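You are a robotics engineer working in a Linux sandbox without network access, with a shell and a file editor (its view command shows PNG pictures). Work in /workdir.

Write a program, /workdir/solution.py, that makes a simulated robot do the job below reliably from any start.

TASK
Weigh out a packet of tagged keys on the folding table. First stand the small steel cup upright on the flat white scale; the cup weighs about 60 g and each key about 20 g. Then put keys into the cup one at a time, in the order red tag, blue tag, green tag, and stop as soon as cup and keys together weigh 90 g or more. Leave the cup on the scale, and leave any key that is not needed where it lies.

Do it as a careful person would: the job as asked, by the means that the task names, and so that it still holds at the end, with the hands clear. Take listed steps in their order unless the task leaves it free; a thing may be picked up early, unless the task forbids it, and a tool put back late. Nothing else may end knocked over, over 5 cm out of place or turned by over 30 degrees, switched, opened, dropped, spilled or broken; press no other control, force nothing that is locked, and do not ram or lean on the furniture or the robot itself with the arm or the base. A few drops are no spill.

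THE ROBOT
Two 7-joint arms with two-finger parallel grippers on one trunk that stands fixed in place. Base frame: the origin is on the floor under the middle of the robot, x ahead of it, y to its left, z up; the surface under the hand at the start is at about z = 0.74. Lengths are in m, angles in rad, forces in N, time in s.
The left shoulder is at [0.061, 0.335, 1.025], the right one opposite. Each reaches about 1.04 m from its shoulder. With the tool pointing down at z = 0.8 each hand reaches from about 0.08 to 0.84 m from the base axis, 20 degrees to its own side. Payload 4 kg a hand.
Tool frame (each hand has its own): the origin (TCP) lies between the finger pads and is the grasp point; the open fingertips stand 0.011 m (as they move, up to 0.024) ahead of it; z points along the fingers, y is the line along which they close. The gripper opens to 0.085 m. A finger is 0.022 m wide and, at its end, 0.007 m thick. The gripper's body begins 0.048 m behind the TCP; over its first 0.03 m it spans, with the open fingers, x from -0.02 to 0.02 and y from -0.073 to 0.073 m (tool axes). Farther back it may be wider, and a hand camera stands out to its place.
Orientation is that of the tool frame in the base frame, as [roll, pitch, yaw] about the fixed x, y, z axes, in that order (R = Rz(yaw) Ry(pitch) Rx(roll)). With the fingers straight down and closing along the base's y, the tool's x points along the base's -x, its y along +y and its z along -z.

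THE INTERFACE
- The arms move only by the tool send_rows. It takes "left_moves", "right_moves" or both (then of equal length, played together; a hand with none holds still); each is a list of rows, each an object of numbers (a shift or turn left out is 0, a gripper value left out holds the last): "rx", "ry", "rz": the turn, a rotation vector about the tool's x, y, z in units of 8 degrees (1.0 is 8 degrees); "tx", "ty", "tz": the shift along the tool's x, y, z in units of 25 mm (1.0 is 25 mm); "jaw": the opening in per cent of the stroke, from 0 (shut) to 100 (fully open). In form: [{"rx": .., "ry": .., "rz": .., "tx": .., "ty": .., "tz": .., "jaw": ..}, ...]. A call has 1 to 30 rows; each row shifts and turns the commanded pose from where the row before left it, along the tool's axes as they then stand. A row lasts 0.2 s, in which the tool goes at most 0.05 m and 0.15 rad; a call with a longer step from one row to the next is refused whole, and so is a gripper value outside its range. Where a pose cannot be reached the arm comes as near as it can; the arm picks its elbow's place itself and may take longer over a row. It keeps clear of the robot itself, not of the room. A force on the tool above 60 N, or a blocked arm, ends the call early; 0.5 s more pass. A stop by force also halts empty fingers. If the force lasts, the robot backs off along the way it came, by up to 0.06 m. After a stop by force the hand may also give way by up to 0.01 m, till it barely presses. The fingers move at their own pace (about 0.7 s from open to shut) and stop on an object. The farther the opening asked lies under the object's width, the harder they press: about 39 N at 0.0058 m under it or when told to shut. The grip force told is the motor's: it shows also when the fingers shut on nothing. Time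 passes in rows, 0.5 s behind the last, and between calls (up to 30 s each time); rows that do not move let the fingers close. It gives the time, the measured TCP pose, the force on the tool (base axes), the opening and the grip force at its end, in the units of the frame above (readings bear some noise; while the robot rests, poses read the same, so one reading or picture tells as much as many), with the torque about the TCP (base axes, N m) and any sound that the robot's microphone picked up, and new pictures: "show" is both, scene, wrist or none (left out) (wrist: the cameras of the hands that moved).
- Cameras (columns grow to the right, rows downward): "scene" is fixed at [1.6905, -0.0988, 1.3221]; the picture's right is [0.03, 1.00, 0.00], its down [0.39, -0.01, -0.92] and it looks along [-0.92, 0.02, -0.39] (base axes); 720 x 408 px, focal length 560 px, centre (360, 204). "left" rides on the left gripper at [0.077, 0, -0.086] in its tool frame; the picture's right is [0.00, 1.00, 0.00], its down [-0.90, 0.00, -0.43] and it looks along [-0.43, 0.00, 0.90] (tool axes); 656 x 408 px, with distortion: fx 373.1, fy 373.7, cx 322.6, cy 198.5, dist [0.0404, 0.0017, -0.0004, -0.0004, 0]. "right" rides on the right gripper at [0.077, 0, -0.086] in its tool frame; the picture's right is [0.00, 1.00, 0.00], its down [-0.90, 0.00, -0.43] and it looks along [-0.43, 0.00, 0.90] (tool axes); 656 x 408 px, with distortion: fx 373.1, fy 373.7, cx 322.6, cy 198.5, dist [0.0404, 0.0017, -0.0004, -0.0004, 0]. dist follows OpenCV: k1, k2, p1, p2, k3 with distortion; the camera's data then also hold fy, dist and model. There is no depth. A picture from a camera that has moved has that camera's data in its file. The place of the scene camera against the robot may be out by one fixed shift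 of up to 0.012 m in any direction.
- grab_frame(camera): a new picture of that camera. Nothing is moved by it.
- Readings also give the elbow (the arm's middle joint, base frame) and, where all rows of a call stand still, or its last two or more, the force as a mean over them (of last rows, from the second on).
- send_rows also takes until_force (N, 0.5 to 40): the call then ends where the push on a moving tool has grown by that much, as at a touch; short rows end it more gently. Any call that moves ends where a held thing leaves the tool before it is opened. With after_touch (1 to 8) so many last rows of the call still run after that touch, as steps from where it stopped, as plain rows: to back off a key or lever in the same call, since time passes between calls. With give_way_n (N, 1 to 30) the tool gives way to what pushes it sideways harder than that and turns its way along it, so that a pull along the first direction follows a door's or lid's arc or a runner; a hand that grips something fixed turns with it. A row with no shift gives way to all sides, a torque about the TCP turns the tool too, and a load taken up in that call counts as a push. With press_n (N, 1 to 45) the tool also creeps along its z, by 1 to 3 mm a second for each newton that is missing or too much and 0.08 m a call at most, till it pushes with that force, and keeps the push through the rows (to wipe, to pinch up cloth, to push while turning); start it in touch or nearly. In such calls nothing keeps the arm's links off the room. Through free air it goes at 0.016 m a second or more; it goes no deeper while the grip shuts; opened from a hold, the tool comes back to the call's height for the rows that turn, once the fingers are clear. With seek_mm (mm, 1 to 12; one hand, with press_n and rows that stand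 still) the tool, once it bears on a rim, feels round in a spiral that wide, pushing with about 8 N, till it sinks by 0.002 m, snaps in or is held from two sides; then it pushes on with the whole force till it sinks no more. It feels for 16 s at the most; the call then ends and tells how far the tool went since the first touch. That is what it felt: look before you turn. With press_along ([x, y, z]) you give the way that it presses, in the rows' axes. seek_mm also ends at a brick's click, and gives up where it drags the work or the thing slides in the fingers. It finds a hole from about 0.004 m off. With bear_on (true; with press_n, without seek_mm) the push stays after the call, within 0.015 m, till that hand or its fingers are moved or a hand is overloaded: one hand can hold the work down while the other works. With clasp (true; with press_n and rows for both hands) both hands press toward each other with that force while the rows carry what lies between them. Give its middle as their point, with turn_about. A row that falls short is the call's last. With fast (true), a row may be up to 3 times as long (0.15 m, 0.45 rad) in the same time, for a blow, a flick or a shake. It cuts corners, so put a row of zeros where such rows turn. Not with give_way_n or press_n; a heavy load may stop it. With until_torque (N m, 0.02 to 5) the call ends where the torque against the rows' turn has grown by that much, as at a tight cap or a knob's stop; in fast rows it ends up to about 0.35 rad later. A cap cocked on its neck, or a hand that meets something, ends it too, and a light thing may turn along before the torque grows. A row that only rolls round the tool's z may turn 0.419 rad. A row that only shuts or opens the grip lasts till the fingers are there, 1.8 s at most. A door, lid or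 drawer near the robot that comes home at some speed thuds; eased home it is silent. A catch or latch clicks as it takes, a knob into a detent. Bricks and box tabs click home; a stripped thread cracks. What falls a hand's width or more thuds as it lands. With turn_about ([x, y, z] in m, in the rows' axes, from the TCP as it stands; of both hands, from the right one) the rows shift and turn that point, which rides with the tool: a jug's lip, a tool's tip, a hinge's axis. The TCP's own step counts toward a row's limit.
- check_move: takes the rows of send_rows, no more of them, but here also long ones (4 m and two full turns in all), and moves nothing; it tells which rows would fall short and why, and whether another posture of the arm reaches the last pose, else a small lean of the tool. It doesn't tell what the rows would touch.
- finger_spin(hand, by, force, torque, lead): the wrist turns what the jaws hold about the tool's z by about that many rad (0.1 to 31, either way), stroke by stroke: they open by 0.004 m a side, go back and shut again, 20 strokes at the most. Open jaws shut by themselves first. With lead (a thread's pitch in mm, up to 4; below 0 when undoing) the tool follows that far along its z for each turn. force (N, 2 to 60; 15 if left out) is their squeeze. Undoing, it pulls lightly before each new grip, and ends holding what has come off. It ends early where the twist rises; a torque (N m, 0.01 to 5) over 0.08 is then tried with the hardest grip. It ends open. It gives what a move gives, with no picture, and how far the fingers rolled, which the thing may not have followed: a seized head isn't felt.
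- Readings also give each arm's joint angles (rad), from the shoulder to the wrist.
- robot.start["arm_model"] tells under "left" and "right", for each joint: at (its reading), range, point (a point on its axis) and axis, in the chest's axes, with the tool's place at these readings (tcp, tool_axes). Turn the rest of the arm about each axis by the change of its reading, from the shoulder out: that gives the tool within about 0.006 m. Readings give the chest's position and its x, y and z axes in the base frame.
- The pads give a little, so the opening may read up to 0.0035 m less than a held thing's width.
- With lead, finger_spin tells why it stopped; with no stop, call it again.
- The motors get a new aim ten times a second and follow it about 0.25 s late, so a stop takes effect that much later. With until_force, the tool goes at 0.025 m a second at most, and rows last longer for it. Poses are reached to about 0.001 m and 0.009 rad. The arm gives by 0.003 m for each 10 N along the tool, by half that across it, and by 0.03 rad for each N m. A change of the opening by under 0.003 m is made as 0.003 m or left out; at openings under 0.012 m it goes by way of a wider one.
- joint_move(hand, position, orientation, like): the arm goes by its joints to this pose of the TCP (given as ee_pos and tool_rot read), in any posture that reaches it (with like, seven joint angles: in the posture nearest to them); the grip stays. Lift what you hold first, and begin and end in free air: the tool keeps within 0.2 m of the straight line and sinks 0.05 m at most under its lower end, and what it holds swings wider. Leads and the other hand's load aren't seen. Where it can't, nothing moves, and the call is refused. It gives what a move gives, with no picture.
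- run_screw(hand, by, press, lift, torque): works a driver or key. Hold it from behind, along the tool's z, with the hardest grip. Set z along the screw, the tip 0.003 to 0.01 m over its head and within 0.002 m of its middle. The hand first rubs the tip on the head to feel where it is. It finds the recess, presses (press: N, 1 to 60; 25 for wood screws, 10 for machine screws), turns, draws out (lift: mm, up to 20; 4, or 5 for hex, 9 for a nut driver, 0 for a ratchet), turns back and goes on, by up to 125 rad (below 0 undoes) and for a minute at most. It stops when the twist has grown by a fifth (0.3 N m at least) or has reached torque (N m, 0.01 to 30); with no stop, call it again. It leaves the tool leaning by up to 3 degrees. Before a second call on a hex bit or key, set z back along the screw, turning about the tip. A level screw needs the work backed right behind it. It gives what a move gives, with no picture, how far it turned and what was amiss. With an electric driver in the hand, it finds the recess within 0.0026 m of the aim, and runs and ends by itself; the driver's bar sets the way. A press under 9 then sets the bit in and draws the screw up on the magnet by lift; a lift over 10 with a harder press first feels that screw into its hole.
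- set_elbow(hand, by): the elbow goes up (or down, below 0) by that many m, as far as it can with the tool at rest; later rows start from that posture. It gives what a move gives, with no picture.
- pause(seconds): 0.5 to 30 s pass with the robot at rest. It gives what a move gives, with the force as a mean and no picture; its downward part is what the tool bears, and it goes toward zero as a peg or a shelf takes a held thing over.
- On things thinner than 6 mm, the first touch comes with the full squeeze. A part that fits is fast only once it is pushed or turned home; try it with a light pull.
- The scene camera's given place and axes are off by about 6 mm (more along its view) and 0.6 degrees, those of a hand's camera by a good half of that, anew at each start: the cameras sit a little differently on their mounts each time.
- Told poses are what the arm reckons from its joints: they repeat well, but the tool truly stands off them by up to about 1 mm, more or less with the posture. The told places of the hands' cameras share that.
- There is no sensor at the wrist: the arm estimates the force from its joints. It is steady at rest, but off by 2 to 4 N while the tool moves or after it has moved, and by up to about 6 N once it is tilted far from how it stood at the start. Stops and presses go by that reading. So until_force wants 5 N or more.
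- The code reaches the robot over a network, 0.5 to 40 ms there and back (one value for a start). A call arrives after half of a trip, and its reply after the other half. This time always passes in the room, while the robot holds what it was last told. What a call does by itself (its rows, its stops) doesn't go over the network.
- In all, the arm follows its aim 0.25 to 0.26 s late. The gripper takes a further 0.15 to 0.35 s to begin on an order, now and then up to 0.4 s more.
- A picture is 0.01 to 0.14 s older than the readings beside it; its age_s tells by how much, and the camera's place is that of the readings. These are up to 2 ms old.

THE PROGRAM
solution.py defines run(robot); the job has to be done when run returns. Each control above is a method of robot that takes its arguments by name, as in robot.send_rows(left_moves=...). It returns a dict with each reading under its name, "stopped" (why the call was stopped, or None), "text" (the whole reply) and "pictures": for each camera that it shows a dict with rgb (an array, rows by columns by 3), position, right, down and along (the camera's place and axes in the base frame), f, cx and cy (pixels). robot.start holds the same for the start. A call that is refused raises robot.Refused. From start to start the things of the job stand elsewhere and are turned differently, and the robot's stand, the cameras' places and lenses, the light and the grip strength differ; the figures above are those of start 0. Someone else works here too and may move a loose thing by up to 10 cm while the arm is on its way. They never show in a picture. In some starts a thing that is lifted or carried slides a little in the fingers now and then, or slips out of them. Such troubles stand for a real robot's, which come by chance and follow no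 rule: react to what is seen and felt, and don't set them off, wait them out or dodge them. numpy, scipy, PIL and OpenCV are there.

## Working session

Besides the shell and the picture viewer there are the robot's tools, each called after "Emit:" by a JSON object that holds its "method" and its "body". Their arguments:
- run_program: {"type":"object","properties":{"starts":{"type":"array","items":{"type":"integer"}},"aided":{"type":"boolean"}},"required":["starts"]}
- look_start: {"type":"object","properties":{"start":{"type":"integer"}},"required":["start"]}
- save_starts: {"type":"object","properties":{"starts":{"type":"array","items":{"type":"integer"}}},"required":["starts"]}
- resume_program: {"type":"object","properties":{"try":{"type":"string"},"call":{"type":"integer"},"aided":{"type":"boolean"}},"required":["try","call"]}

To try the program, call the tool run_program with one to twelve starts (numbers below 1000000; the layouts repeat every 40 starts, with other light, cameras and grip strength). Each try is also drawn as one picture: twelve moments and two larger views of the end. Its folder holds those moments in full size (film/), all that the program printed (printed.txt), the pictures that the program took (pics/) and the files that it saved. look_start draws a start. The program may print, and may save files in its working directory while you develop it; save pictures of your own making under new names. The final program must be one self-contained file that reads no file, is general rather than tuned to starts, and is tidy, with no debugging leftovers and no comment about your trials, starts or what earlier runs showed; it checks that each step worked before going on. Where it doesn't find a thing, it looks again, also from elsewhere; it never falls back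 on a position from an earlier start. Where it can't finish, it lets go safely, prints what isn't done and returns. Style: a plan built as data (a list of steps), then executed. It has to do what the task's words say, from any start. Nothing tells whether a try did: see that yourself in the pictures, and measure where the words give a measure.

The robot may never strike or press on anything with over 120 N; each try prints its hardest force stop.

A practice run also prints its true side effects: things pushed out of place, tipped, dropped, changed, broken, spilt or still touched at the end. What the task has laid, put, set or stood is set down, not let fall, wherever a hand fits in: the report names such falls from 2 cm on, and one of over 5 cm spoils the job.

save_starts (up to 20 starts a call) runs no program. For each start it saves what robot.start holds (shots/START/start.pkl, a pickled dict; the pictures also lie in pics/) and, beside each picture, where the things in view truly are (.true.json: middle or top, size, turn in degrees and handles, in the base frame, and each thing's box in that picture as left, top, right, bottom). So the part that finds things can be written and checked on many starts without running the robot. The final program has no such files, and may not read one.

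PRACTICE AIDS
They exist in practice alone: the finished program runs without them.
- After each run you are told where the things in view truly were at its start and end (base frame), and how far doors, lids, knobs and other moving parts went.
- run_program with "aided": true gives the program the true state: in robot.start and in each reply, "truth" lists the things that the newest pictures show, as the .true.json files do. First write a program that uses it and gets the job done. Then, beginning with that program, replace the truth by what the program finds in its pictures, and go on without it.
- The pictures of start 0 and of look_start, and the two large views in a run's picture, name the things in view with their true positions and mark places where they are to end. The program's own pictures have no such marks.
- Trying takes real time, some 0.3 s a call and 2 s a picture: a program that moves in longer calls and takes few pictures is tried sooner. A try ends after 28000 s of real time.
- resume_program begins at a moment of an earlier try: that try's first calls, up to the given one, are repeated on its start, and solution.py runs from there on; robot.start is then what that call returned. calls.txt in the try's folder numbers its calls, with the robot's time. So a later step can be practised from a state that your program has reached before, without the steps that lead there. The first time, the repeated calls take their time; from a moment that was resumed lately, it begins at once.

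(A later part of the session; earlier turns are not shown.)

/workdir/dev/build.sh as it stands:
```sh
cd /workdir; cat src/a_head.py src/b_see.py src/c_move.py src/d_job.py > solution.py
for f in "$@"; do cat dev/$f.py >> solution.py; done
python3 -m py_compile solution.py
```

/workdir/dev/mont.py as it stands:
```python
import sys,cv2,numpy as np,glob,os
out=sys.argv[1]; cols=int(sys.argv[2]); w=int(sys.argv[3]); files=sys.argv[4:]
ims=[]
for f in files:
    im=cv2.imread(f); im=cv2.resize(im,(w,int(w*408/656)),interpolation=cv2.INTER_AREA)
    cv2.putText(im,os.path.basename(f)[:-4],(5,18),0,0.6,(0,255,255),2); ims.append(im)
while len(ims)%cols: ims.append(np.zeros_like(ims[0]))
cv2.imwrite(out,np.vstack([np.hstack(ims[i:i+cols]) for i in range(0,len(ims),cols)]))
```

```bash
cd /workdir && for n in 157 165; do echo == $n; grep -E "^plan|feel|slide_key|raised|weigh|held" runs/018_start$n/log.txt | sed -E 's/elbow=.*left=/left=/; s/keys=.*//; s/hold \[[^]]*\] \[[^]]*\]//' | cut -c1-150; done
```

```text
== 157
plan right -1.12 [ 0.8    -0.2515  0.8032]  az -50 gap 0.085 roll -56 slide None
    feel True right t=83.0 p=[ 0.8389 -0.0235  0.8138] z=[ 0.6   0.24 -0.76] gap=0.0724 left=[ 0.0001 -0.0006  0.0148]
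    weigh DONE scale=[ 0.8203 -0.0218  0.758 ] cup=[ 0.8395 -0.0253  0.836 ] 
plan left -2.0 [ 0.6328 -0.0993  0.7657]  az -71 gap 0.044 roll -34 slide None
plan left -2.0 [ 0.6315 -0.0983  0.7657]  az -71 gap 0.044 roll -34 slide None
    feel True left t=111.5 p=[ 0.6314 -0.0982  0.7642] z=[ 0.06 -0.16 -0.98] gap=0.0444 left=[-0.0001  0.0001  0.0124]
    weigh DONE scale=[ 0.8212 -0.0207  0.758 ] cup=[ 0.8404 -0.0239  0.836 ] 
plan left -0.67 [0.7411 0.0584 0.786 ]  az -20 gap 0.0 roll 2 slide [0.0187 0.0398 0.    ]
plan left -0.67 [0.7526 0.0567 0.786 ]  az -20 gap 0.0 roll 2 slide [-0.0039  0.0438  0.    ]
    feel False left t=143.0 p=[0.7523 0.0565 0.7858] z=[ 0.32 -0.12 -0.94] gap=0.0000 left=[-0.0003 -0.0002 -0.0002]
    feel False left t=146.3 p=[0.7479 0.0996 0.7871] z=[ 0.32 -0.12 -0.94] gap=0.0000 left=[-0.0005 -0.0007  0.0013]
    slide_key DONE scale=[ 0.8212 -0.0207  0.758 ] cup=[ 0.8404 -0.0239  0.836 ] 
plan left -7.99 [0.7612 0.1004 0.7671]  az -23 gap 0.037 roll 22 slide None
plan left -8.56 [0.759  0.1001 0.7671]  az -23 gap 0.037 roll 22 slide None
plan left -4.11 [0.75   0.1039 0.773 ]  az -59 gap 0.0 roll -40 slide [ 0.0214 -0.018   0.    ]
plan left -9.01 [0.7601 0.0998 0.7671]  az -25 gap 0.037 roll 20 slide None
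plan left -4.13 [0.7511 0.1038 0.773 ]  az -59 gap 0.0 roll -40 slide [ 0.0214 -0.018   0.    ]
    feel True left t=170.6 p=[0.7519 0.1041 0.7755] z=[ 0.18 -0.3  -0.94] gap=0.0000 left=[0.0008 0.0003 0.0085]
    slide_key DONE scale=[ 0.8212 -0.0207  0.758 ] cup=[ 0.8404 -0.0239  0.836 ] 
plan none
plan left -3.06 [0.7675 0.0912 0.773 ]  az -59 gap 0.0 roll -40 slide [-0.0049  0.0276  0.    ]
plan none
plan left -3.13 [0.7659 0.0909 0.773 ]  az -59 gap 0.0 roll -40 slide [-0.0049  0.0276  0.    ]
    feel False left t=192.9 p=[0.766  0.0909 0.7669] z=[ 0.17 -0.3  -0.94] gap=0.0000 left=[ 0.0001  0.     -0.0001]
    slide_key raised it was not felt under the fingers
plan left -4.14 [0.849  0.1163 0.7675]  az -10 gap 0.044 roll 20 slide None
plan left -4.14 [0.847  0.1165 0.7675]  az -10 gap 0.044 roll 20 slide None
    feel True left t=213.5 p=[0.8468 0.1172 0.7674] z=[ 0.35 -0.06 -0.94] gap=0.0440 left=[-0.0002  0.0007  0.0138]
held [-0.     -0.     -0.0026] 3.0 tip [-0.0001 -0.     -0.0074]
    feel False left t=228.0 p=[ 0.8306 -0.0181  0.8536] z=[ 0.87 -0.49 -0.06] gap=0.0281 left=[-0.0006 -0.0008 -0.0004]
    weigh DONE scale=[ 0.821  -0.0203  0.758 ] cup=[ 0.8409 -0.024   0.836 ] 
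plan left -2.36 [0.6685 0.0882 0.7657]  az 129 gap 0.044 roll -29 slide None
plan left -2.36 [0.6664 0.0881 0.7657]  az 129 gap 0.044 roll -28 slide None
    feel True left t=250.1 p=[0.6664 0.0884 0.7642] z=[-0.11  0.13 -0.98] gap=0.0449 left=[-0.      0.0003  0.0124]
    weigh DONE scale=[ 0.8221 -0.0204  0.758 ] cup=[ 0.842  -0.0241  0.836 ] 
plan none
plan left -2.89 [0.6946 0.0291 0.7717]  az 0 gap 0.0 roll 20 slide [-0.0536  0.045   0.    ]
plan none
plan left -2.7 [0.6936 0.0289 0.7717]  az 0 gap 0.0 roll 20 slide [-0.0536  0.045   0.    ]
    feel True left t=289.5 p=[0.6949 0.0287 0.7726] z=[ 0.  0. -1.] gap=0.0000 left=[ 0.0013 -0.0002  0.0069]
    slide_key DONE scale=[ 0.8221 -0.0204  0.758 ] cup=[ 0.842  -0.0241  0.836 ] 
plan left -2.36 [0.6563 0.0732 0.7657]  az -84 gap 0.044 roll 120 slide None
plan left -2.36 [0.6556 0.0738 0.7657]  az -84 gap 0.044 roll 119 slide None
    feel True left t=317.8 p=[0.6556 0.0738 0.7646] z=[ 0.01 -0.17 -0.98] gap=0.0440 left=[-0.     -0.      0.0128]
held [-0.0003  0.     -0.0005] 1.0 tip [-0.0003  0.     -0.0022]
    feel False left t=334.9 p=[ 0.8182 -0.0132  0.8736] z=[ 0.84 -0.39 -0.37] gap=0.0281 left=[-0.0001  0.      0.0006]
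    weigh DONE scale=[ 0.8224 -0.0207  0.758 ] cup=[ 0.8419 -0.024   0.836 ] 
== 165
plan right -1.05 [ 0.7998 -0.3047  0.8041]  az -50 gap 0.085 roll -52 slide None
    feel True right t=87.3 p=[ 0.8401 -0.0773  0.8106] z=[ 0.61  0.2  -0.76] gap=0.0691 left=[ 0.0015 -0.0004  0.0116]
    weigh DONE scale=[ 0.8209 -0.0747  0.758 ] cup=[ 0.8429 -0.081   0.836 ] 
plan left -2.63 [ 0.6646 -0.096   0.7671]  az -75 gap 0.044 roll 114 slide None
plan left -1.46 [ 0.6614 -0.0946  0.7657]  az -97 gap 0.044 roll 119 slide None
    feel True left t=115.5 p=[ 0.6618 -0.0942  0.7632] z=[-0.02 -0.17 -0.99] gap=0.0445 left=[0.0004 0.0004 0.0114]
    weigh DONE scale=[ 0.8198 -0.0724  0.758 ] cup=[ 0.8422 -0.0789  0.836 ] 
plan none
plan left -3.68 [ 0.6877 -0.0763  0.773 ]  az -33 gap 0.0 roll 0 slide [-0.0658  0.0239  0.    ]
plan none
plan left -3.32 [ 0.6859 -0.0757  0.773 ]  az -33 gap 0.0 roll 0 slide [-0.0658  0.0239  0.    ]
    feel True left t=151.1 p=[ 0.6866 -0.0765  0.7741] z=[ 0.29 -0.19 -0.94] gap=0.0000 left=[ 0.0007 -0.0008  0.0071]
    slide_key DONE scale=[ 0.8198 -0.0724  0.758 ] cup=[ 0.8422 -0.0789  0.836 ] 
plan left -1.42 [ 0.6614 -0.056   0.7657]  az -86 gap 0.044 roll 127 slide None
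plan left -1.46 [ 0.6616 -0.0548  0.7657]  az -87 gap 0.044 roll 126 slide None
    feel True left t=177.7 p=[ 0.6618 -0.0551  0.7633] z=[ 0.01 -0.17 -0.99] gap=0.0442 left=[ 0.0002 -0.0003  0.0115]
held [-0.0034  0.     -0.002 ] 7.0 tip [-0.004   0.     -0.0115]
    feel False left t=195.0 p=[ 0.8388 -0.0765  0.8606] z=[ 0.71 -0.37 -0.6 ] gap=0.0282 left=[ 0.0002 -0.0002 -0.    ]
    weigh DONE scale=[ 0.8198 -0.0724  0.758 ] cup=[ 0.8428 -0.0792  0.836 ] 
plan right -2.82 [0.7311 0.0599 0.766 ]  az 67 gap 0.044 roll -143 slide None
plan right -2.82 [0.7308 0.0601 0.766 ]  az 67 gap 0.044 roll -143 slide None
    feel True right t=226.1 p=[0.7315 0.0604 0.7635] z=[ 0.13  0.32 -0.94] gap=0.0442 left=[0.0007 0.0003 0.0114]
    weigh DONE scale=[ 0.8205 -0.0744  0.758 ] cup=[ 0.8434 -0.0813  0.836 ] 
plan left -0.67 [ 0.7164 -0.0849  0.786 ]  az -34 gap 0.0 roll -2 slide [-0.0432 -0.0085  0.    ]
plan left -0.67 [ 0.7164 -0.0849  0.786 ]  az -34 gap 0.0 roll -2 slide [-0.0432 -0.0085  0.    ]
    feel False left t=269.6 p=[ 0.7163 -0.0846  0.7853] z=[ 0.28 -0.19 -0.94] gap=0.0000 left=[-0.0001  0.0003 -0.0007]
    feel False left t=272.9 p=[ 0.6739 -0.0923  0.787 ] z=[ 0.28 -0.19 -0.94] gap=0.0000 left=[0.0008 0.0008 0.0017]
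    slide_key DONE scale=[ 0.8205 -0.0744  0.758 ] cup=[ 0.8434 -0.0813  0.836 ] 
plan left -10.44 [ 0.6742 -0.0881  0.7671]  az -54 gap 0.037 roll -47 slide None
plan left -0.67 [ 0.6718 -0.0933  0.773 ]  az -35 gap 0.0 roll 0 slide [-0.0536  0.045   0.    ]
plan left -9.59 [ 0.6736 -0.0872  0.7671]  az -53 gap 0.037 roll -45 slide None
plan left -0.67 [ 0.6714 -0.0922  0.773 ]  az -35 gap 0.0 roll 0 slide [-0.0536  0.045   0.    ]
    feel True left t=295.1 p=[ 0.6714 -0.0929  0.7738] z=[ 0.28 -0.2  -0.94] gap=0.0000 left=[-0.     -0.0007  0.0068]
    slide_key DONE scale=[ 0.8205 -0.0744  0.758 ] cup=[ 0.8434 -0.0813  0.836 ] 
plan right -2.16 [ 0.6439 -0.078   0.7657]  az 101 gap 0.044 roll -102 slide None
plan right -2.16 [ 0.6431 -0.0784  0.7657]  az 101 gap 0.044 roll -103 slide None
    feel True right t=327.7 p=[ 0.6431 -0.0776  0.7625] z=[-0.03  0.17 -0.99] gap=0.0442 left=[0.     0.0008 0.0107]
    run_to raised the right hand was stopped in row 6 (right hand): the held thing left the tool; the commanded pose is now the measured one
    insert_key raised the right hand was stopped in row 6 (right hand): the held thing left the tool; the commanded pose is now the measured one
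    weigh DONE scale=[ 0.8207 -0.0744  0.758 ] cup=[ 0.8435 -0.081   0.836 ] 
plan right -3.19 [ 0.6666 -0.0764  0.7657]  az 120 gap 0.044 roll -83 slide None
plan right -2.9 [ 0.6636 -0.0764  0.7657]  az 117 gap 0.044 roll -86 slide None
    feel True right t=358.7 p=[ 0.6639 -0.0765  0.7625] z=[-0.08  0.15 -0.99] gap=0.0442 left=[ 0.0003 -0.0001  0.0107]
held [-0.0024  0.     -0.0018] 11.0 tip [-0.004   0.     -0.0176]
    feel False right t=375.4 p=[ 0.8203 -0.0885  0.8636] z=[ 0.81  0.26 -0.52] gap=0.0282 left=[0.0001 0.0005 0.0003]
    weigh DONE scale=[ 0.8207 -0.0744  0.758 ] cup=[ 0.8437 -0.0809  0.836 ] 
```

```bash
cd /workdir && sh dev/build.sh && awk 'length>120' solution.py; (python3 -m pyflakes solution.py || true) 2>&1 | head; python3 - <<'EOF'
import ast,re
s=open('/workdir/solution.py').read(); t=ast.parse(s)
names=set()
for n in ast.walk(t):
    if isinstance(n,(ast.FunctionDef,ast.ClassDef)): names.add(n.name)
    if isinstance(n,ast.Name) and isinstance(n.ctx,ast.Store): names.add(n.id)
    if isinstance(n,ast.Attribute) and isinstance(n.ctx,ast.Store): names.add(n.attr)
    if isinstance(n,ast.arg): names.add(n.arg)
print([n for n in names if len(re.findall(r'\b'+n+r'\b',s))<2])
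print(len(s.splitlines()))
EOF
cp -r src src_v5
```

```text
python3.13: No module named pyflakes
[]
1338
```

Emit:
{"method": "run_program", "body": {"starts": [200,201,202,203,204,205,206,207,208,209,210,211]}}

```text
start 200: the program ran to its end; ended at 254 s after 152 calls; force stops 0; side effects: none; picture: runs/019_start200/film.png
truly, at the start (base frame, m): steel cup middle [0.8, -0.25, 0.787], turned -90.0 degrees; packing scale pan top [0.838, -0.02, 0.758], turned -90.0 degrees; house key with tag middle [0.644, -0.012, 0.744], turned 14.0 degrees; house key with tag middle [0.736, 0.128, 0.744], turned 40.0 degrees; white kettle lid middle [0.603, -0.321, 0.963], turned to -0.0 degrees (shut 0.0, open 82.0); white kettle middle [0.577, -0.311, 0.862], turned 160.0 degrees; white kettle switch middle [0.588, -0.212, 0.786], turned to 0.0 degrees (shut 0.0, open 14.0); house key with tag middle [0.544, 0.03, 0.744], turned -90.0 degrees; kettle base middle [0.607, -0.321, 0.759], turned 160.0 degrees
truly, at the end (base frame, m): steel cup middle [0.838, -0.024, 0.797], turned -65.0 degrees; packing scale pan top [0.838, -0.02, 0.758], turned -90.0 degrees; house key with tag middle [0.842, -0.027, 0.806], turned -119.0 degrees; house key with tag middle [0.836, -0.023, 0.809], turned -118.0 degrees; white kettle lid middle [0.603, -0.321, 0.963], turned to -0.0 degrees (shut 0.0, open 82.0); white kettle middle [0.577, -0.311, 0.862], turned 160.0 degrees; white kettle switch middle [0.588, -0.212, 0.786], turned to 0.0 degrees (shut 0.0, open 14.0); kettle base middle [0.607, -0.321, 0.759], turned 160.0 degrees
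truly, parts that move: white kettle lid turns from 0 (shut) to 82 (open) degrees: -0 at the start, -0 to -0 on the way, -0 at the end; white kettle switch turns from 0 (shut) to 14 (open) degrees: 0 at the start, 0 to 0 on the way, 0 at the end; packing scale tare button slides from 0 (shut) to 2 (open) mm: -0 at the start, -0 to -0 on the way, -0 at the end
The cup with 0 keys weighs 60 g.
The cup with 1 keys weighs 76 g.
Setback in 'put the blue key in the cup, if it is needed': it is no longer where it was
The cup with 2 keys weighs 92 g.

start 201: the program ran to its end; ended at 205 s after 121 calls; force stops 0; side effects: none; picture: runs/019_start201/film.png
truly, at the start (base frame, m): steel cup middle [0.8, -0.35, 0.787], turned -90.0 degrees; packing scale pan top [0.838, -0.12, 0.758], turned -90.0 degrees; house key with tag middle [0.614, -0.161, 0.744], turned -103.0 degrees; house key with tag middle [0.649, -0.06, 0.744], turned 7.0 degrees; white kettle lid middle [0.603, -0.42, 0.963], turned to -0.0 degrees (shut 0.0, open 82.0); white kettle middle [0.577, -0.41, 0.862], turned 160.0 degrees; house key with tag middle [0.544, -0.07, 0.744], turned -90.0 degrees; white kettle switch middle [0.588, -0.311, 0.786], turned to 0.0 degrees (shut 0.0, open 14.0); kettle base middle [0.607, -0.421, 0.759], turned 160.0 degrees
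truly, at the end (base frame, m): steel cup middle [0.839, -0.118, 0.797], turned -26.0 degrees; packing scale pan top [0.838, -0.12, 0.758], turned -90.0 degrees; house key with tag middle [0.843, -0.119, 0.806], turned -77.0 degrees; house key with tag middle [0.837, -0.123, 0.808], turned -91.0 degrees; white kettle lid middle [0.603, -0.42, 0.963], turned to -0.0 degrees (shut 0.0, open 82.0); white kettle middle [0.577, -0.41, 0.862], turned 160.0 degrees; white kettle switch middle [0.588, -0.311, 0.786], turned to 0.0 degrees (shut 0.0, open 14.0); kettle base middle [0.607, -0.421, 0.759], turned 160.0 degrees
truly, parts that move: white kettle lid turns from 0 (shut) to 82 (open) degrees: -0 at the start, -0 to -0 on the way, -0 at the end; white kettle switch turns from 0 (shut) to 14 (open) degrees: 0 at the start, 0 to 0 on the way, 0 at the end; packing scale tare button slides from 0 (shut) to 2 (open) mm: -0 at the start, -0 to -0 on the way, -0 at the end
The cup with 0 keys weighs 60 g.
The cup with 1 keys weighs 76 g.
Setback in 'put the blue key in the cup, if it is needed': it is no longer where it was
The cup with 2 keys weighs 92 g.

start 202: the program ran to its end; ended at 274 s after 164 calls; force stops 0; side effects: none; picture: runs/019_start202/film.png
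truly, at the start (base frame, m): steel cup middle [0.8, -0.3, 0.787], turned -90.0 degrees; packing scale pan top [0.838, -0.07, 0.758], turned -90.0 degrees; house key with tag middle [0.603, -0.108, 0.744], turned 62.0 degrees; house key with tag middle [0.591, 0.048, 0.744], turned -56.0 degrees; white kettle lid middle [0.603, -0.371, 0.963], turned to -0.0 degrees (shut 0.0, open 82.0); white kettle middle [0.577, -0.361, 0.862], turned 160.0 degrees; white kettle switch middle [0.588, -0.262, 0.786], turned to 0.0 degrees (shut 0.0, open 14.0); kettle base middle [0.607, -0.371, 0.759], turned 160.0 degrees; wicker tray middle [0.67, -0.365, 0.767], turned -90.0 degrees; kettle base cord middle [0.698, -0.499, 0.824]; kettle base plug middle [0.75, -0.538, 0.93], turned 180.0 degrees; house key with tag middle [0.544, -0.02, 0.744], turned -90.0 degrees; packing scale tare button middle [0.734, -0.125, 0.759], slid to -0.0 (shut 0.0, open 0.002)
truly, at the end (base frame, m): steel cup middle [0.835, -0.074, 0.797], turned -21.0 degrees; packing scale pan top [0.838, -0.07, 0.758], turned -90.0 degrees; house key with tag middle [0.842, -0.076, 0.805], turned 67.0 degrees; house key with tag middle [0.835, -0.073, 0.808], turned -111.0 degrees; white kettle lid middle [0.603, -0.371, 0.963], turned to -0.0 degrees (shut 0.0, open 82.0); white kettle middle [0.577, -0.361, 0.862], turned 160.0 degrees; white kettle switch middle [0.588, -0.262, 0.786], turned to 0.0 degrees (shut 0.0, open 14.0); kettle base middle [0.607, -0.371, 0.759], turned 160.0 degrees
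truly, parts that move: white kettle lid turns from 0 (shut) to 82 (open) degrees: -0 at the start, -0 to -0 on the way, -0 at the end; white kettle switch turns from 0 (shut) to 14 (open) degrees: 0 at the start, 0 to 0 on the way, 0 at the end; packing scale tare button slides from 0 (shut) to 2 (open) mm: -0 at the start, -0 to -0 on the way, -0 at the end
The cup with 0 keys weighs 60 g.
Setback in 'put the red key in the cup, if it is needed': it is no longer where it was
Setback in 'put the red key in the cup, if it is needed': the left hand was stopped in row 8 (left hand): the held thing left the tool; the commanded pose is now the measured one
The cup with 0 keys weighs 60 g.
Setback in 'put the red key in the cup, if it is needed': the left hand was stopped in row 25 (left hand): the held thing left the tool; the commanded pose is now the measured one
The cup with 0 keys weighs 60 g.
The cup with 1 keys weighs 76 g.
The cup with 2 keys weighs 92 g.

start 203: the program ran to its end; ended at 213 s after 128 calls; force stops 0; side effects: none; picture: runs/019_start203/film.png
truly, at the start (base frame, m): steel cup middle [0.8, -0.3, 0.787], turned -90.0 degrees; packing scale pan top [0.838, -0.07, 0.758], turned -90.0 degrees; house key with tag middle [0.599, -0.084, 0.744], turned -114.0 degrees; house key with tag middle [0.675, 0.093, 0.744], turned 105.0 degrees; white kettle lid middle [0.603, -0.371, 0.963], turned to -0.0 degrees (shut 0.0, open 82.0); white kettle middle [0.577, -0.361, 0.862], turned 160.0 degrees; white kettle switch middle [0.588, -0.262, 0.786], turned to 0.0 degrees (shut 0.0, open 14.0); house key with tag middle [0.544, -0.02, 0.744], turned -90.0 degrees
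truly, at the end (base frame, m): steel cup middle [0.844, -0.069, 0.797], turned -23.0 degrees; packing scale pan top [0.838, -0.07, 0.758], turned -90.0 degrees; house key with tag middle [0.849, -0.068, 0.806], turned -62.0 degrees; house key with tag middle [0.843, -0.075, 0.809], turned -81.0 degrees; white kettle lid middle [0.603, -0.371, 0.963], turned to -0.0 degrees (shut 0.0, open 82.0); white kettle middle [0.577, -0.361, 0.862], turned 160.0 degrees; white kettle switch middle [0.588, -0.262, 0.786], turned to 0.0 degrees (shut 0.0, open 14.0); kettle base middle [0.607, -0.371, 0.759], turned 160.0 degrees
truly, parts that move: white kettle lid turns from 0 (shut) to 82 (open) degrees: -0 at the start, -0 to -0 on the way, -0 at the end; white kettle switch turns from 0 (shut) to 14 (open) degrees: 0 at the start, 0 to 0 on the way, 0 at the end; packing scale tare button slides from 0 (shut) to 2 (open) mm: -0 at the start, -0 to -0 on the way, -0 at the end
The cup with 0 keys weighs 60 g.
Setback in 'put the red key in the cup, if it is needed': the right hand was stopped in row 8 (right hand): the held thing left the tool; the commanded pose is now the measured one
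The cup with 0 keys weighs 60 g.
The cup with 1 keys weighs 76 g.
The cup with 2 keys weighs 92 g.

start 204: the program ran to its end; ended at 181 s after 109 calls; force stops 0; side effects: none; picture: runs/019_start204/film.png
truly, at the start (base frame, m): steel cup middle [0.85, -0.25, 0.787], turned -90.0 degrees; packing scale pan top [0.888, -0.02, 0.758], turned -90.0 degrees; house key with tag middle [0.634, -0.064, 0.744], turned -39.0 degrees; house key with tag middle [0.671, 0.179, 0.744], turned 51.0 degrees; white kettle lid middle [0.653, -0.321, 0.963], turned to -0.0 degrees (shut 0.0, open 82.0); house key with tag middle [0.594, 0.03, 0.744], turned -90.0 degrees; white kettle middle [0.627, -0.311, 0.862], turned 160.0 degrees; white kettle switch middle [0.638, -0.212, 0.786], turned to 0.0 degrees (shut 0.0, open 14.0)
truly, at the end (base frame, m): steel cup middle [0.884, -0.021, 0.797], turned -31.0 degrees; packing scale pan top [0.888, -0.02, 0.758], turned -90.0 degrees; house key with tag middle [0.891, -0.023, 0.807], turned -109.0 degrees; house key with tag middle [0.884, -0.018, 0.808], turned -108.0 degrees; white kettle lid middle [0.653, -0.321, 0.963], turned to -0.0 degrees (shut 0.0, open 82.0); white kettle middle [0.627, -0.311, 0.862], turned 160.0 degrees; white kettle switch middle [0.638, -0.212, 0.786], turned to 0.0 degrees (shut 0.0, open 14.0)
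truly, parts that move: white kettle lid turns from 0 (shut) to 82 (open) degrees: -0 at the start, -0 to -0 on the way, -0 at the end; white kettle switch turns from 0 (shut) to 14 (open) degrees: 0 at the start, 0 to 0 on the way, 0 at the end; packing scale tare button slides from 0 (shut) to 2 (open) mm: -0 at the start, -0 to -0 on the way, -0 at the end
The cup with 0 keys weighs 60 g.
The cup with 1 keys weighs 76 g.
The cup with 2 keys weighs 92 g.

start 205: the program ran to its end; ended at 194 s after 109 calls; force stops 0; side effects: none; picture: runs/019_start205/film.png
truly, at the start (base frame, m): steel cup middle [0.8, -0.3, 0.787], turned -90.0 degrees; packing scale pan top [0.838, -0.07, 0.758], turned -90.0 degrees; house key with tag middle [0.657, -0.134, 0.744], turned -7.0 degrees; house key with tag middle [0.749, 0.105, 0.744], turned 157.0 degrees; white kettle lid middle [0.603, -0.371, 0.963], turned to -0.0 degrees (shut 0.0, open 82.0); white kettle middle [0.577, -0.361, 0.862], turned 160.0 degrees; white kettle switch middle [0.588, -0.262, 0.786], turned to 0.0 degrees (shut 0.0, open 14.0); kettle base middle [0.607, -0.371, 0.759], turned 160.0 degrees; house key with tag middle [0.544, -0.02, 0.744], turned -90.0 degrees; wicker tray middle [0.67, -0.365, 0.767], turned -90.0 degrees; kettle base cord middle [0.698, -0.499, 0.824]; kettle base plug middle [0.75, -0.538, 0.93], turned 180.0 degrees; packing scale tare button middle [0.734, -0.125, 0.759], slid to -0.0 (shut 0.0, open 0.002)
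truly, at the end (base frame, m): steel cup middle [0.836, -0.074, 0.797], turned -21.0 degrees; packing scale pan top [0.838, -0.07, 0.758], turned -90.0 degrees; house key with tag middle [0.841, -0.073, 0.806], turned -112.0 degrees; house key with tag middle [0.835, -0.069, 0.809], turned -99.0 degrees; white kettle lid middle [0.603, -0.371, 0.963], turned to -0.0 degrees (shut 0.0, open 82.0); white kettle middle [0.577, -0.361, 0.862], turned 160.0 degrees; white kettle switch middle [0.588, -0.262, 0.786], turned to 0.0 degrees (shut 0.0, open 14.0); kettle base middle [0.607, -0.371, 0.759], turned 160.0 degrees
truly, parts that move: white kettle lid turns from 0 (shut) to 82 (open) degrees: -0 at the start, -0 to -0 on the way, -0 at the end; white kettle switch turns from 0 (shut) to 14 (open) degrees: 0 at the start, 0 to 0 on the way, 0 at the end; packing scale tare button slides from 0 (shut) to 2 (open) mm: -0 at the start, -0 to -0 on the way, -0 at the end
The cup with 0 keys weighs 60 g.
The cup with 1 keys weighs 76 g.
The cup with 2 keys weighs 92 g.

start 206: the program ran to its end; ended at 176 s after 107 calls; force stops 0; side effects: none; picture: runs/019_start206/film.png
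truly, at the start (base frame, m): steel cup middle [0.8, -0.3, 0.787], turned -90.0 degrees; packing scale pan top [0.838, -0.07, 0.758], turned -90.0 degrees; house key with tag middle [0.621, -0.099, 0.744], turned 14.0 degrees; house key with tag middle [0.701, 0.121, 0.744], turned -109.0 degrees; white kettle lid middle [0.603, -0.371, 0.963], turned to -0.0 degrees (shut 0.0, open 82.0); white kettle middle [0.577, -0.361, 0.862], turned 160.0 degrees; white kettle switch middle [0.588, -0.262, 0.786], turned to 0.0 degrees (shut 0.0, open 14.0); kettle base middle [0.607, -0.371, 0.759], turned 160.0 degrees; house key with tag middle [0.544, -0.02, 0.744], turned -90.0 degrees; wicker tray middle [0.67, -0.365, 0.767], turned -90.0 degrees; kettle base cord middle [0.698, -0.499, 0.824]; packing scale tare button middle [0.734, -0.125, 0.759], slid to -0.0 (shut 0.0, open 0.002); kettle base plug middle [0.75, -0.538, 0.93], turned 180.0 degrees
truly, at the end (base frame, m): steel cup middle [0.838, -0.068, 0.797], turned -26.0 degrees; packing scale pan top [0.838, -0.07, 0.758], turned -90.0 degrees; house key with tag middle [0.843, -0.071, 0.806], turned -116.0 degrees; house key with tag middle [0.836, -0.069, 0.809], turned -116.0 degrees; white kettle lid middle [0.603, -0.371, 0.963], turned to -0.0 degrees (shut 0.0, open 82.0); white kettle middle [0.577, -0.361, 0.862], turned 160.0 degrees; white kettle switch middle [0.588, -0.262, 0.786], turned to 0.0 degrees (shut 0.0, open 14.0); kettle base middle [0.607, -0.371, 0.759], turned 160.0 degrees
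truly, parts that move: white kettle lid turns from 0 (shut) to 82 (open) degrees: -0 at the start, -0 to -0 on the way, -0 at the end; white kettle switch turns from 0 (shut) to 14 (open) degrees: 0 at the start, 0 to 0 on the way, 0 at the end; packing scale tare button slides from 0 (shut) to 2 (open) mm: -0 at the start, -0 to -0 on the way, -0 at the end
The cup with 0 keys weighs 60 g.
The cup with 1 keys weighs 76 g.
The cup with 2 keys weighs 92 g.

start 207: the program ran to its end; ended at 229 s after 142 calls; force stops 0; side effects: none; picture: runs/019_start207/film.png
truly, at the start (base frame, m): steel cup middle [0.85, -0.3, 0.787], turned -90.0 degrees; packing scale pan top [0.888, -0.07, 0.758], turned -90.0 degrees; house key with tag middle [0.654, -0.089, 0.744], turned -97.0 degrees; house key with tag middle [0.752, 0.118, 0.744], turned -61.0 degrees; white kettle lid middle [0.653, -0.371, 0.963], turned to -0.0 degrees (shut 0.0, open 82.0); white kettle middle [0.627, -0.361, 0.862], turned 160.0 degrees; white kettle switch middle [0.638, -0.262, 0.786], turned to 0.0 degrees (shut 0.0, open 14.0); house key with tag middle [0.594, -0.02, 0.744], turned -90.0 degrees
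truly, at the end (base frame, m): steel cup middle [0.887, -0.07, 0.797], turned -26.0 degrees; packing scale pan top [0.888, -0.07, 0.758], turned -90.0 degrees; house key with tag middle [0.891, -0.072, 0.806], turned -116.0 degrees; house key with tag middle [0.885, -0.068, 0.808], turned -116.0 degrees; white kettle lid middle [0.653, -0.371, 0.963], turned to -0.0 degrees (shut 0.0, open 82.0); white kettle middle [0.627, -0.361, 0.862], turned 160.0 degrees; white kettle switch middle [0.638, -0.262, 0.786], turned to 0.0 degrees (shut 0.0, open 14.0)
truly, parts that move: white kettle lid turns from 0 (shut) to 82 (open) degrees: -0 at the start, -0 to -0 on the way, -0 at the end; white kettle switch turns from 0 (shut) to 14 (open) degrees: 0 at the start, 0 to 0 on the way, 0 at the end; packing scale tare button slides from 0 (shut) to 2 (open) mm: -0 at the start, -0 to -0 on the way, -0 at the end
The cup with 0 keys weighs 60 g.
The cup with 1 keys weighs 76 g.
Setback in 'put the blue key in the cup, if it is needed': the left hand was stopped in row 1 (left hand): the held thing left the tool; the commanded pose is now the measured one
The cup with 1 keys weighs 76 g.
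Setback in 'put the blue key in the cup, if it is needed': it is no longer where it was
The cup with 2 keys weighs 92 g.

start 208: the program ran to its end; ended at 211 s after 129 calls; force stops 0; side effects: none; picture: runs/019_start208/film.png
truly, at the start (base frame, m): steel cup middle [0.8, -0.3, 0.787], turned -90.0 degrees; packing scale pan top [0.838, -0.07, 0.758], turned -90.0 degrees; house key with tag middle [0.664, -0.09, 0.744], turned -90.0 degrees; house key with tag middle [0.757, 0.127, 0.744], turned -95.0 degrees; white kettle lid middle [0.603, -0.37, 0.963], turned to -0.0 degrees (shut 0.0, open 82.0); white kettle middle [0.577, -0.36, 0.862], turned 160.0 degrees; house key with tag middle [0.544, -0.02, 0.744], turned -90.0 degrees; white kettle switch middle [0.588, -0.261, 0.786], turned to 0.0 degrees (shut 0.0, open 14.0); kettle base middle [0.607, -0.371, 0.759], turned 160.0 degrees; kettle base plug middle [0.75, -0.538, 0.93], turned -180.0 degrees; kettle base cord middle [0.698, -0.498, 0.824]; wicker tray middle [0.67, -0.365, 0.767], turned -90.0 degrees
truly, at the end (base frame, m): steel cup middle [0.833, -0.068, 0.797], turned -23.0 degrees; packing scale pan top [0.838, -0.07, 0.758], turned -90.0 degrees; house key with tag middle [0.838, -0.07, 0.806], turned -114.0 degrees; house key with tag middle [0.83, -0.071, 0.808], turned -116.0 degrees; white kettle lid middle [0.603, -0.37, 0.963], turned to -0.0 degrees (shut 0.0, open 82.0); white kettle middle [0.577, -0.36, 0.862], turned 160.0 degrees; white kettle switch middle [0.588, -0.261, 0.786], turned to 0.0 degrees (shut 0.0, open 14.0); kettle base middle [0.607, -0.371, 0.759], turned 160.0 degrees
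truly, parts that move: white kettle lid turns from 0 (shut) to 82 (open) degrees: -0 at the start, -0 to -0 on the way, -0 at the end; white kettle switch turns from 0 (shut) to 14 (open) degrees: 0 at the start, 0 to 0 on the way, 0 at the end; packing scale tare button slides from 0 (shut) to 2 (open) mm: -0 at the start, -0 to -0 on the way, -0 at the end
The cup with 0 keys weighs 60 g.
The cup with 1 keys weighs 76 g.
Setback in 'put the blue key in the cup, if it is needed': the left hand was stopped in row 7 (left hand): the held thing left the tool; the commanded pose is now the measured one
The cup with 1 keys weighs 76 g.
The cup with 2 keys weighs 92 g.

start 209: the program ran to its end; ended at 199 s after 111 calls; force stops 0; side effects: none; picture: runs/019_start209/film.png
truly, at the start (base frame, m): steel cup middle [0.8, -0.3, 0.787], turned -90.0 degrees; packing scale pan top [0.838, -0.07, 0.758], turned -90.0 degrees; house key with tag middle [0.642, -0.044, 0.744], turned -161.0 degrees; house key with tag middle [0.721, 0.129, 0.744], turned -136.0 degrees; white kettle lid middle [0.603, -0.371, 0.963], turned to -0.0 degrees (shut 0.0, open 82.0); white kettle middle [0.577, -0.361, 0.862], turned 160.0 degrees; white kettle switch middle [0.588, -0.262, 0.786], turned to 0.0 degrees (shut 0.0, open 14.0); house key with tag middle [0.544, -0.02, 0.744], turned -90.0 degrees; kettle base middle [0.607, -0.371, 0.759], turned 160.0 degrees
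truly, at the end (base frame, m): steel cup middle [0.84, -0.071, 0.797], turned -21.0 degrees; packing scale pan top [0.838, -0.07, 0.758], turned -90.0 degrees; house key with tag middle [0.845, -0.072, 0.806], turned -74.0 degrees; house key with tag middle [0.839, -0.076, 0.808], turned -84.0 degrees; white kettle lid middle [0.603, -0.371, 0.963], turned to -0.0 degrees (shut 0.0, open 82.0); white kettle middle [0.577, -0.361, 0.862], turned 160.0 degrees; white kettle switch middle [0.588, -0.262, 0.786], turned to 0.0 degrees (shut 0.0, open 14.0); kettle base middle [0.607, -0.371, 0.759], turned 160.0 degrees
truly, parts that move: white kettle lid turns from 0 (shut) to 82 (open) degrees: -0 at the start, -0 to -0 on the way, -0 at the end; white kettle switch turns from 0 (shut) to 14 (open) degrees: 0 at the start, 0 to 0 on the way, 0 at the end; packing scale tare button slides from 0 (shut) to 2 (open) mm: -0 at the start, -0 to -0 on the way, -0 at the end
The cup with 0 keys weighs 60 g.
The cup with 1 keys weighs 76 g.
The cup with 2 keys weighs 92 g.

start 210: the program ran to its end; ended at 180 s after 106 calls; force stops 0; side effects: none; picture: runs/019_start210/film.png
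truly, at the start (base frame, m): steel cup middle [0.8, -0.3, 0.787], turned -90.0 degrees; packing scale pan top [0.838, -0.07, 0.758], turned -90.0 degrees; house key with tag middle [0.662, -0.063, 0.744], turned -17.0 degrees; house key with tag middle [0.764, 0.101, 0.744], turned 174.0 degrees; white kettle lid middle [0.603, -0.37, 0.963], turned to -0.0 degrees (shut 0.0, open 82.0); white kettle middle [0.577, -0.36, 0.862], turned 160.0 degrees; white kettle switch middle [0.588, -0.261, 0.786], turned to 0.0 degrees (shut 0.0, open 14.0); house key with tag middle [0.544, -0.02, 0.744], turned -90.0 degrees; kettle base middle [0.607, -0.371, 0.759], turned 160.0 degrees; kettle base plug middle [0.75, -0.538, 0.93], turned -180.0 degrees; kettle base cord middle [0.698, -0.498, 0.824]; wicker tray middle [0.67, -0.365, 0.767], turned -90.0 degrees
truly, at the end (base frame, m): steel cup middle [0.836, -0.067, 0.797], turned -21.0 degrees; packing scale pan top [0.838, -0.07, 0.758], turned -90.0 degrees; house key with tag middle [0.842, -0.07, 0.807], turned -112.0 degrees; house key with tag middle [0.835, -0.067, 0.808], turned -113.0 degrees; white kettle lid middle [0.603, -0.37, 0.963], turned to -0.0 degrees (shut 0.0, open 82.0); white kettle middle [0.577, -0.36, 0.862], turned 160.0 degrees; white kettle switch middle [0.588, -0.261, 0.786], turned to 0.0 degrees (shut 0.0, open 14.0); kettle base middle [0.607, -0.371, 0.759], turned 160.0 degrees
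truly, parts that move: white kettle lid turns from 0 (shut) to 82 (open) degrees: -0 at the start, -0 to -0 on the way, -0 at the end; white kettle switch turns from 0 (shut) to 14 (open) degrees: 0 at the start, 0 to 0 on the way, 0 at the end; packing scale tare button slides from 0 (shut) to 2 (open) mm: -0 at the start, -0 to -0 on the way, -0 at the end
The cup with 0 keys weighs 60 g.
The cup with 1 keys weighs 76 g.
The cup with 2 keys weighs 92 g.

start 211: the program ran to its end; ended at 233 s after 133 calls; force stops 0; side effects: none; picture: runs/019_start211/film.png
truly, at the start (base frame, m): steel cup middle [0.8, -0.25, 0.787], turned -90.0 degrees; packing scale pan top [0.838, -0.02, 0.758], turned -90.0 degrees; house key with tag middle [0.61, -0.071, 0.744], turned -93.0 degrees; house key with tag middle [0.587, 0.142, 0.744], turned -20.0 degrees; white kettle lid middle [0.603, -0.32, 0.963], turned to -0.0 degrees (shut 0.0, open 82.0); white kettle middle [0.577, -0.31, 0.862], turned 160.0 degrees; white kettle switch middle [0.588, -0.211, 0.786], turned to 0.0 degrees (shut 0.0, open 14.0); kettle base middle [0.607, -0.321, 0.759], turned 160.0 degrees; kettle base plug middle [0.75, -0.488, 0.93], turned -180.0 degrees; kettle base cord middle [0.698, -0.448, 0.824]; wicker tray middle [0.67, -0.315, 0.767], turned -90.0 degrees; house key with tag middle [0.544, 0.03, 0.744], turned -90.0 degrees
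truly, at the end (base frame, m): steel cup middle [0.837, -0.02, 0.797], turned -27.0 degrees; packing scale pan top [0.838, -0.02, 0.758], turned -90.0 degrees; house key with tag middle [0.842, -0.019, 0.806], turned -66.0 degrees; house key with tag middle [0.837, -0.025, 0.808], turned -80.0 degrees; white kettle lid middle [0.603, -0.32, 0.963], turned to -0.0 degrees (shut 0.0, open 82.0); white kettle middle [0.577, -0.31, 0.862], turned 160.0 degrees; white kettle switch middle [0.588, -0.211, 0.786], turned to 0.0 degrees (shut 0.0, open 14.0); kettle base middle [0.607, -0.321, 0.759], turned 160.0 degrees
truly, parts that move: white kettle lid turns from 0 (shut) to 82 (open) degrees: -0 at the start, -0 to -0 on the way, -0 at the end; white kettle switch turns from 0 (shut) to 14 (open) degrees: 0 at the start, 0 to 0 on the way, 0 at the end; packing scale tare button slides from 0 (shut) to 2 (open) mm: -0 at the start, -0 to -0 on the way, -0 at the end
The cup with 0 keys weighs 60 g.
The cup with 1 keys weighs 76 g.
Setback in 'put the blue key in the cup, if it is needed': the left hand was stopped in row 12 (left hand): the held thing left the tool; the commanded pose is now the measured one
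The cup with 1 keys weighs 76 g.
The cup with 2 keys weighs 92 g.
```

```bash
cd /workdir && python3 dev/mont.py view/m1.png 4 400 $(for n in 200 201 202 203 204 205 206 207 208 209 210 211; do ls runs/019_start$n/pics/*.png | tail -1; done); cat dev/setb.py; ls runs/019_start200; sed -n 1,5p runs/019_start200/calls.txt | cut -c1-200
```

```text
import sys,glob,re,os
# the last picture before each setback
out=[]
for run in sys.argv[1:]:
    L=open(run+'/log.txt').read().splitlines(); fs=sorted(glob.glob(run+'/pics/*_[lr]*.png'))[2:]; i=-1; plan=''
    for j,l in enumerate(L):
        if l.strip().startswith('look '): i+=1
        if l.startswith(('plan','held')): plan=(plan+'\n      '+l[:175]).split('\n')[-2:]; plan='\n'.join(plan)
        if 'raised' in l and 'raised' not in L[j-1] and 'chaos' not in l:
            print(run,os.path.basename(fs[i]),l.strip()[:100],'\n'+plan,file=sys.stderr); out.append(fs[i])
print(' '.join(out))
calls.txt
film
film.png
pics
printed.txt
solution.py
1 1.4 s send_rows
2 2.1 s send_rows
3 9.9 s joint_move
4 19.3 s joint_move
5 20.3 s send_rows
```

View /workdir/view/m1.png

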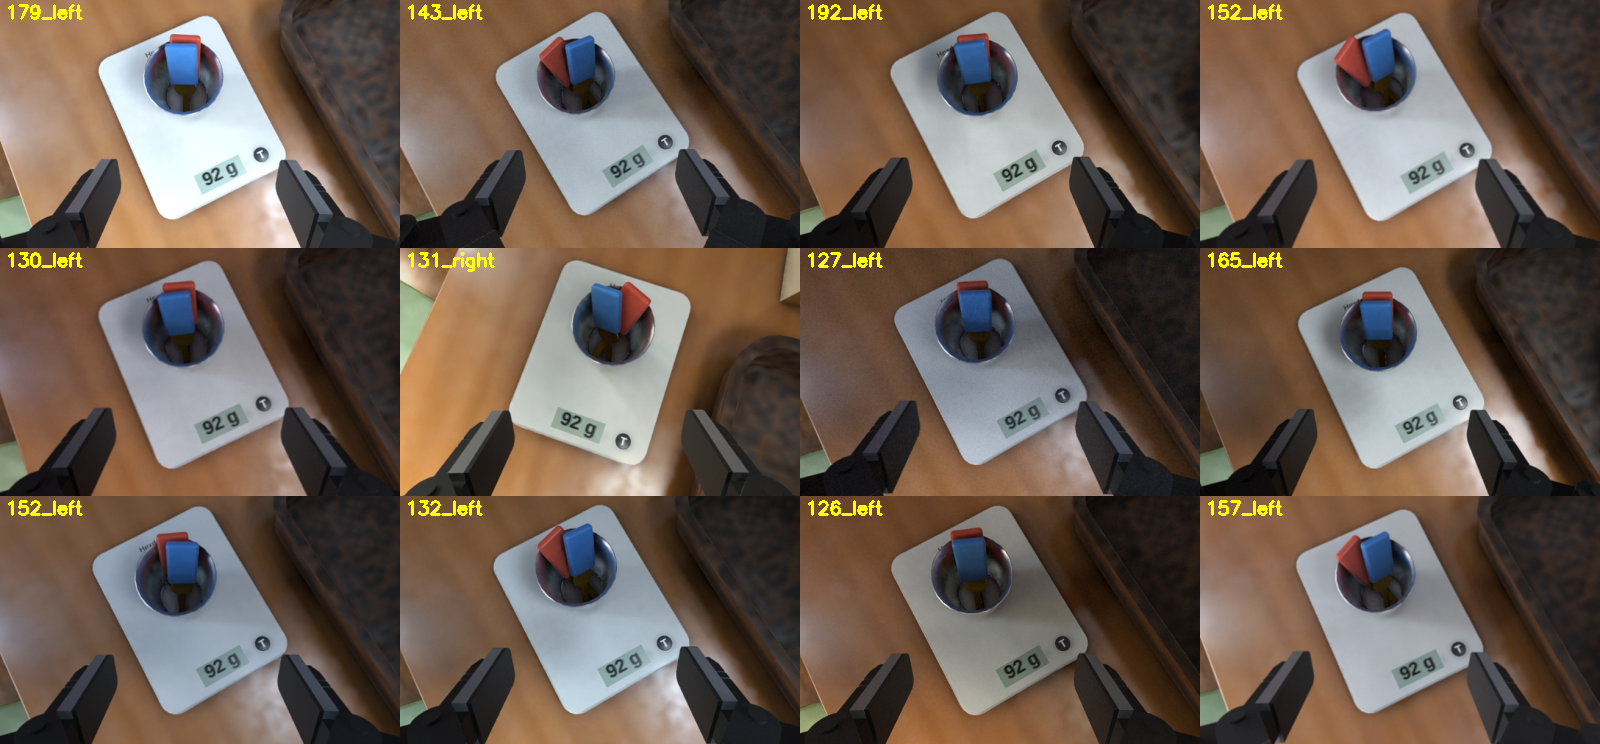

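```bash
cd /workdir && python3 dev/mont.py view/m1.png 4 400 $(ls runs/019_start200/pics/*.png | tail -16)
```

```text
(no output)
```

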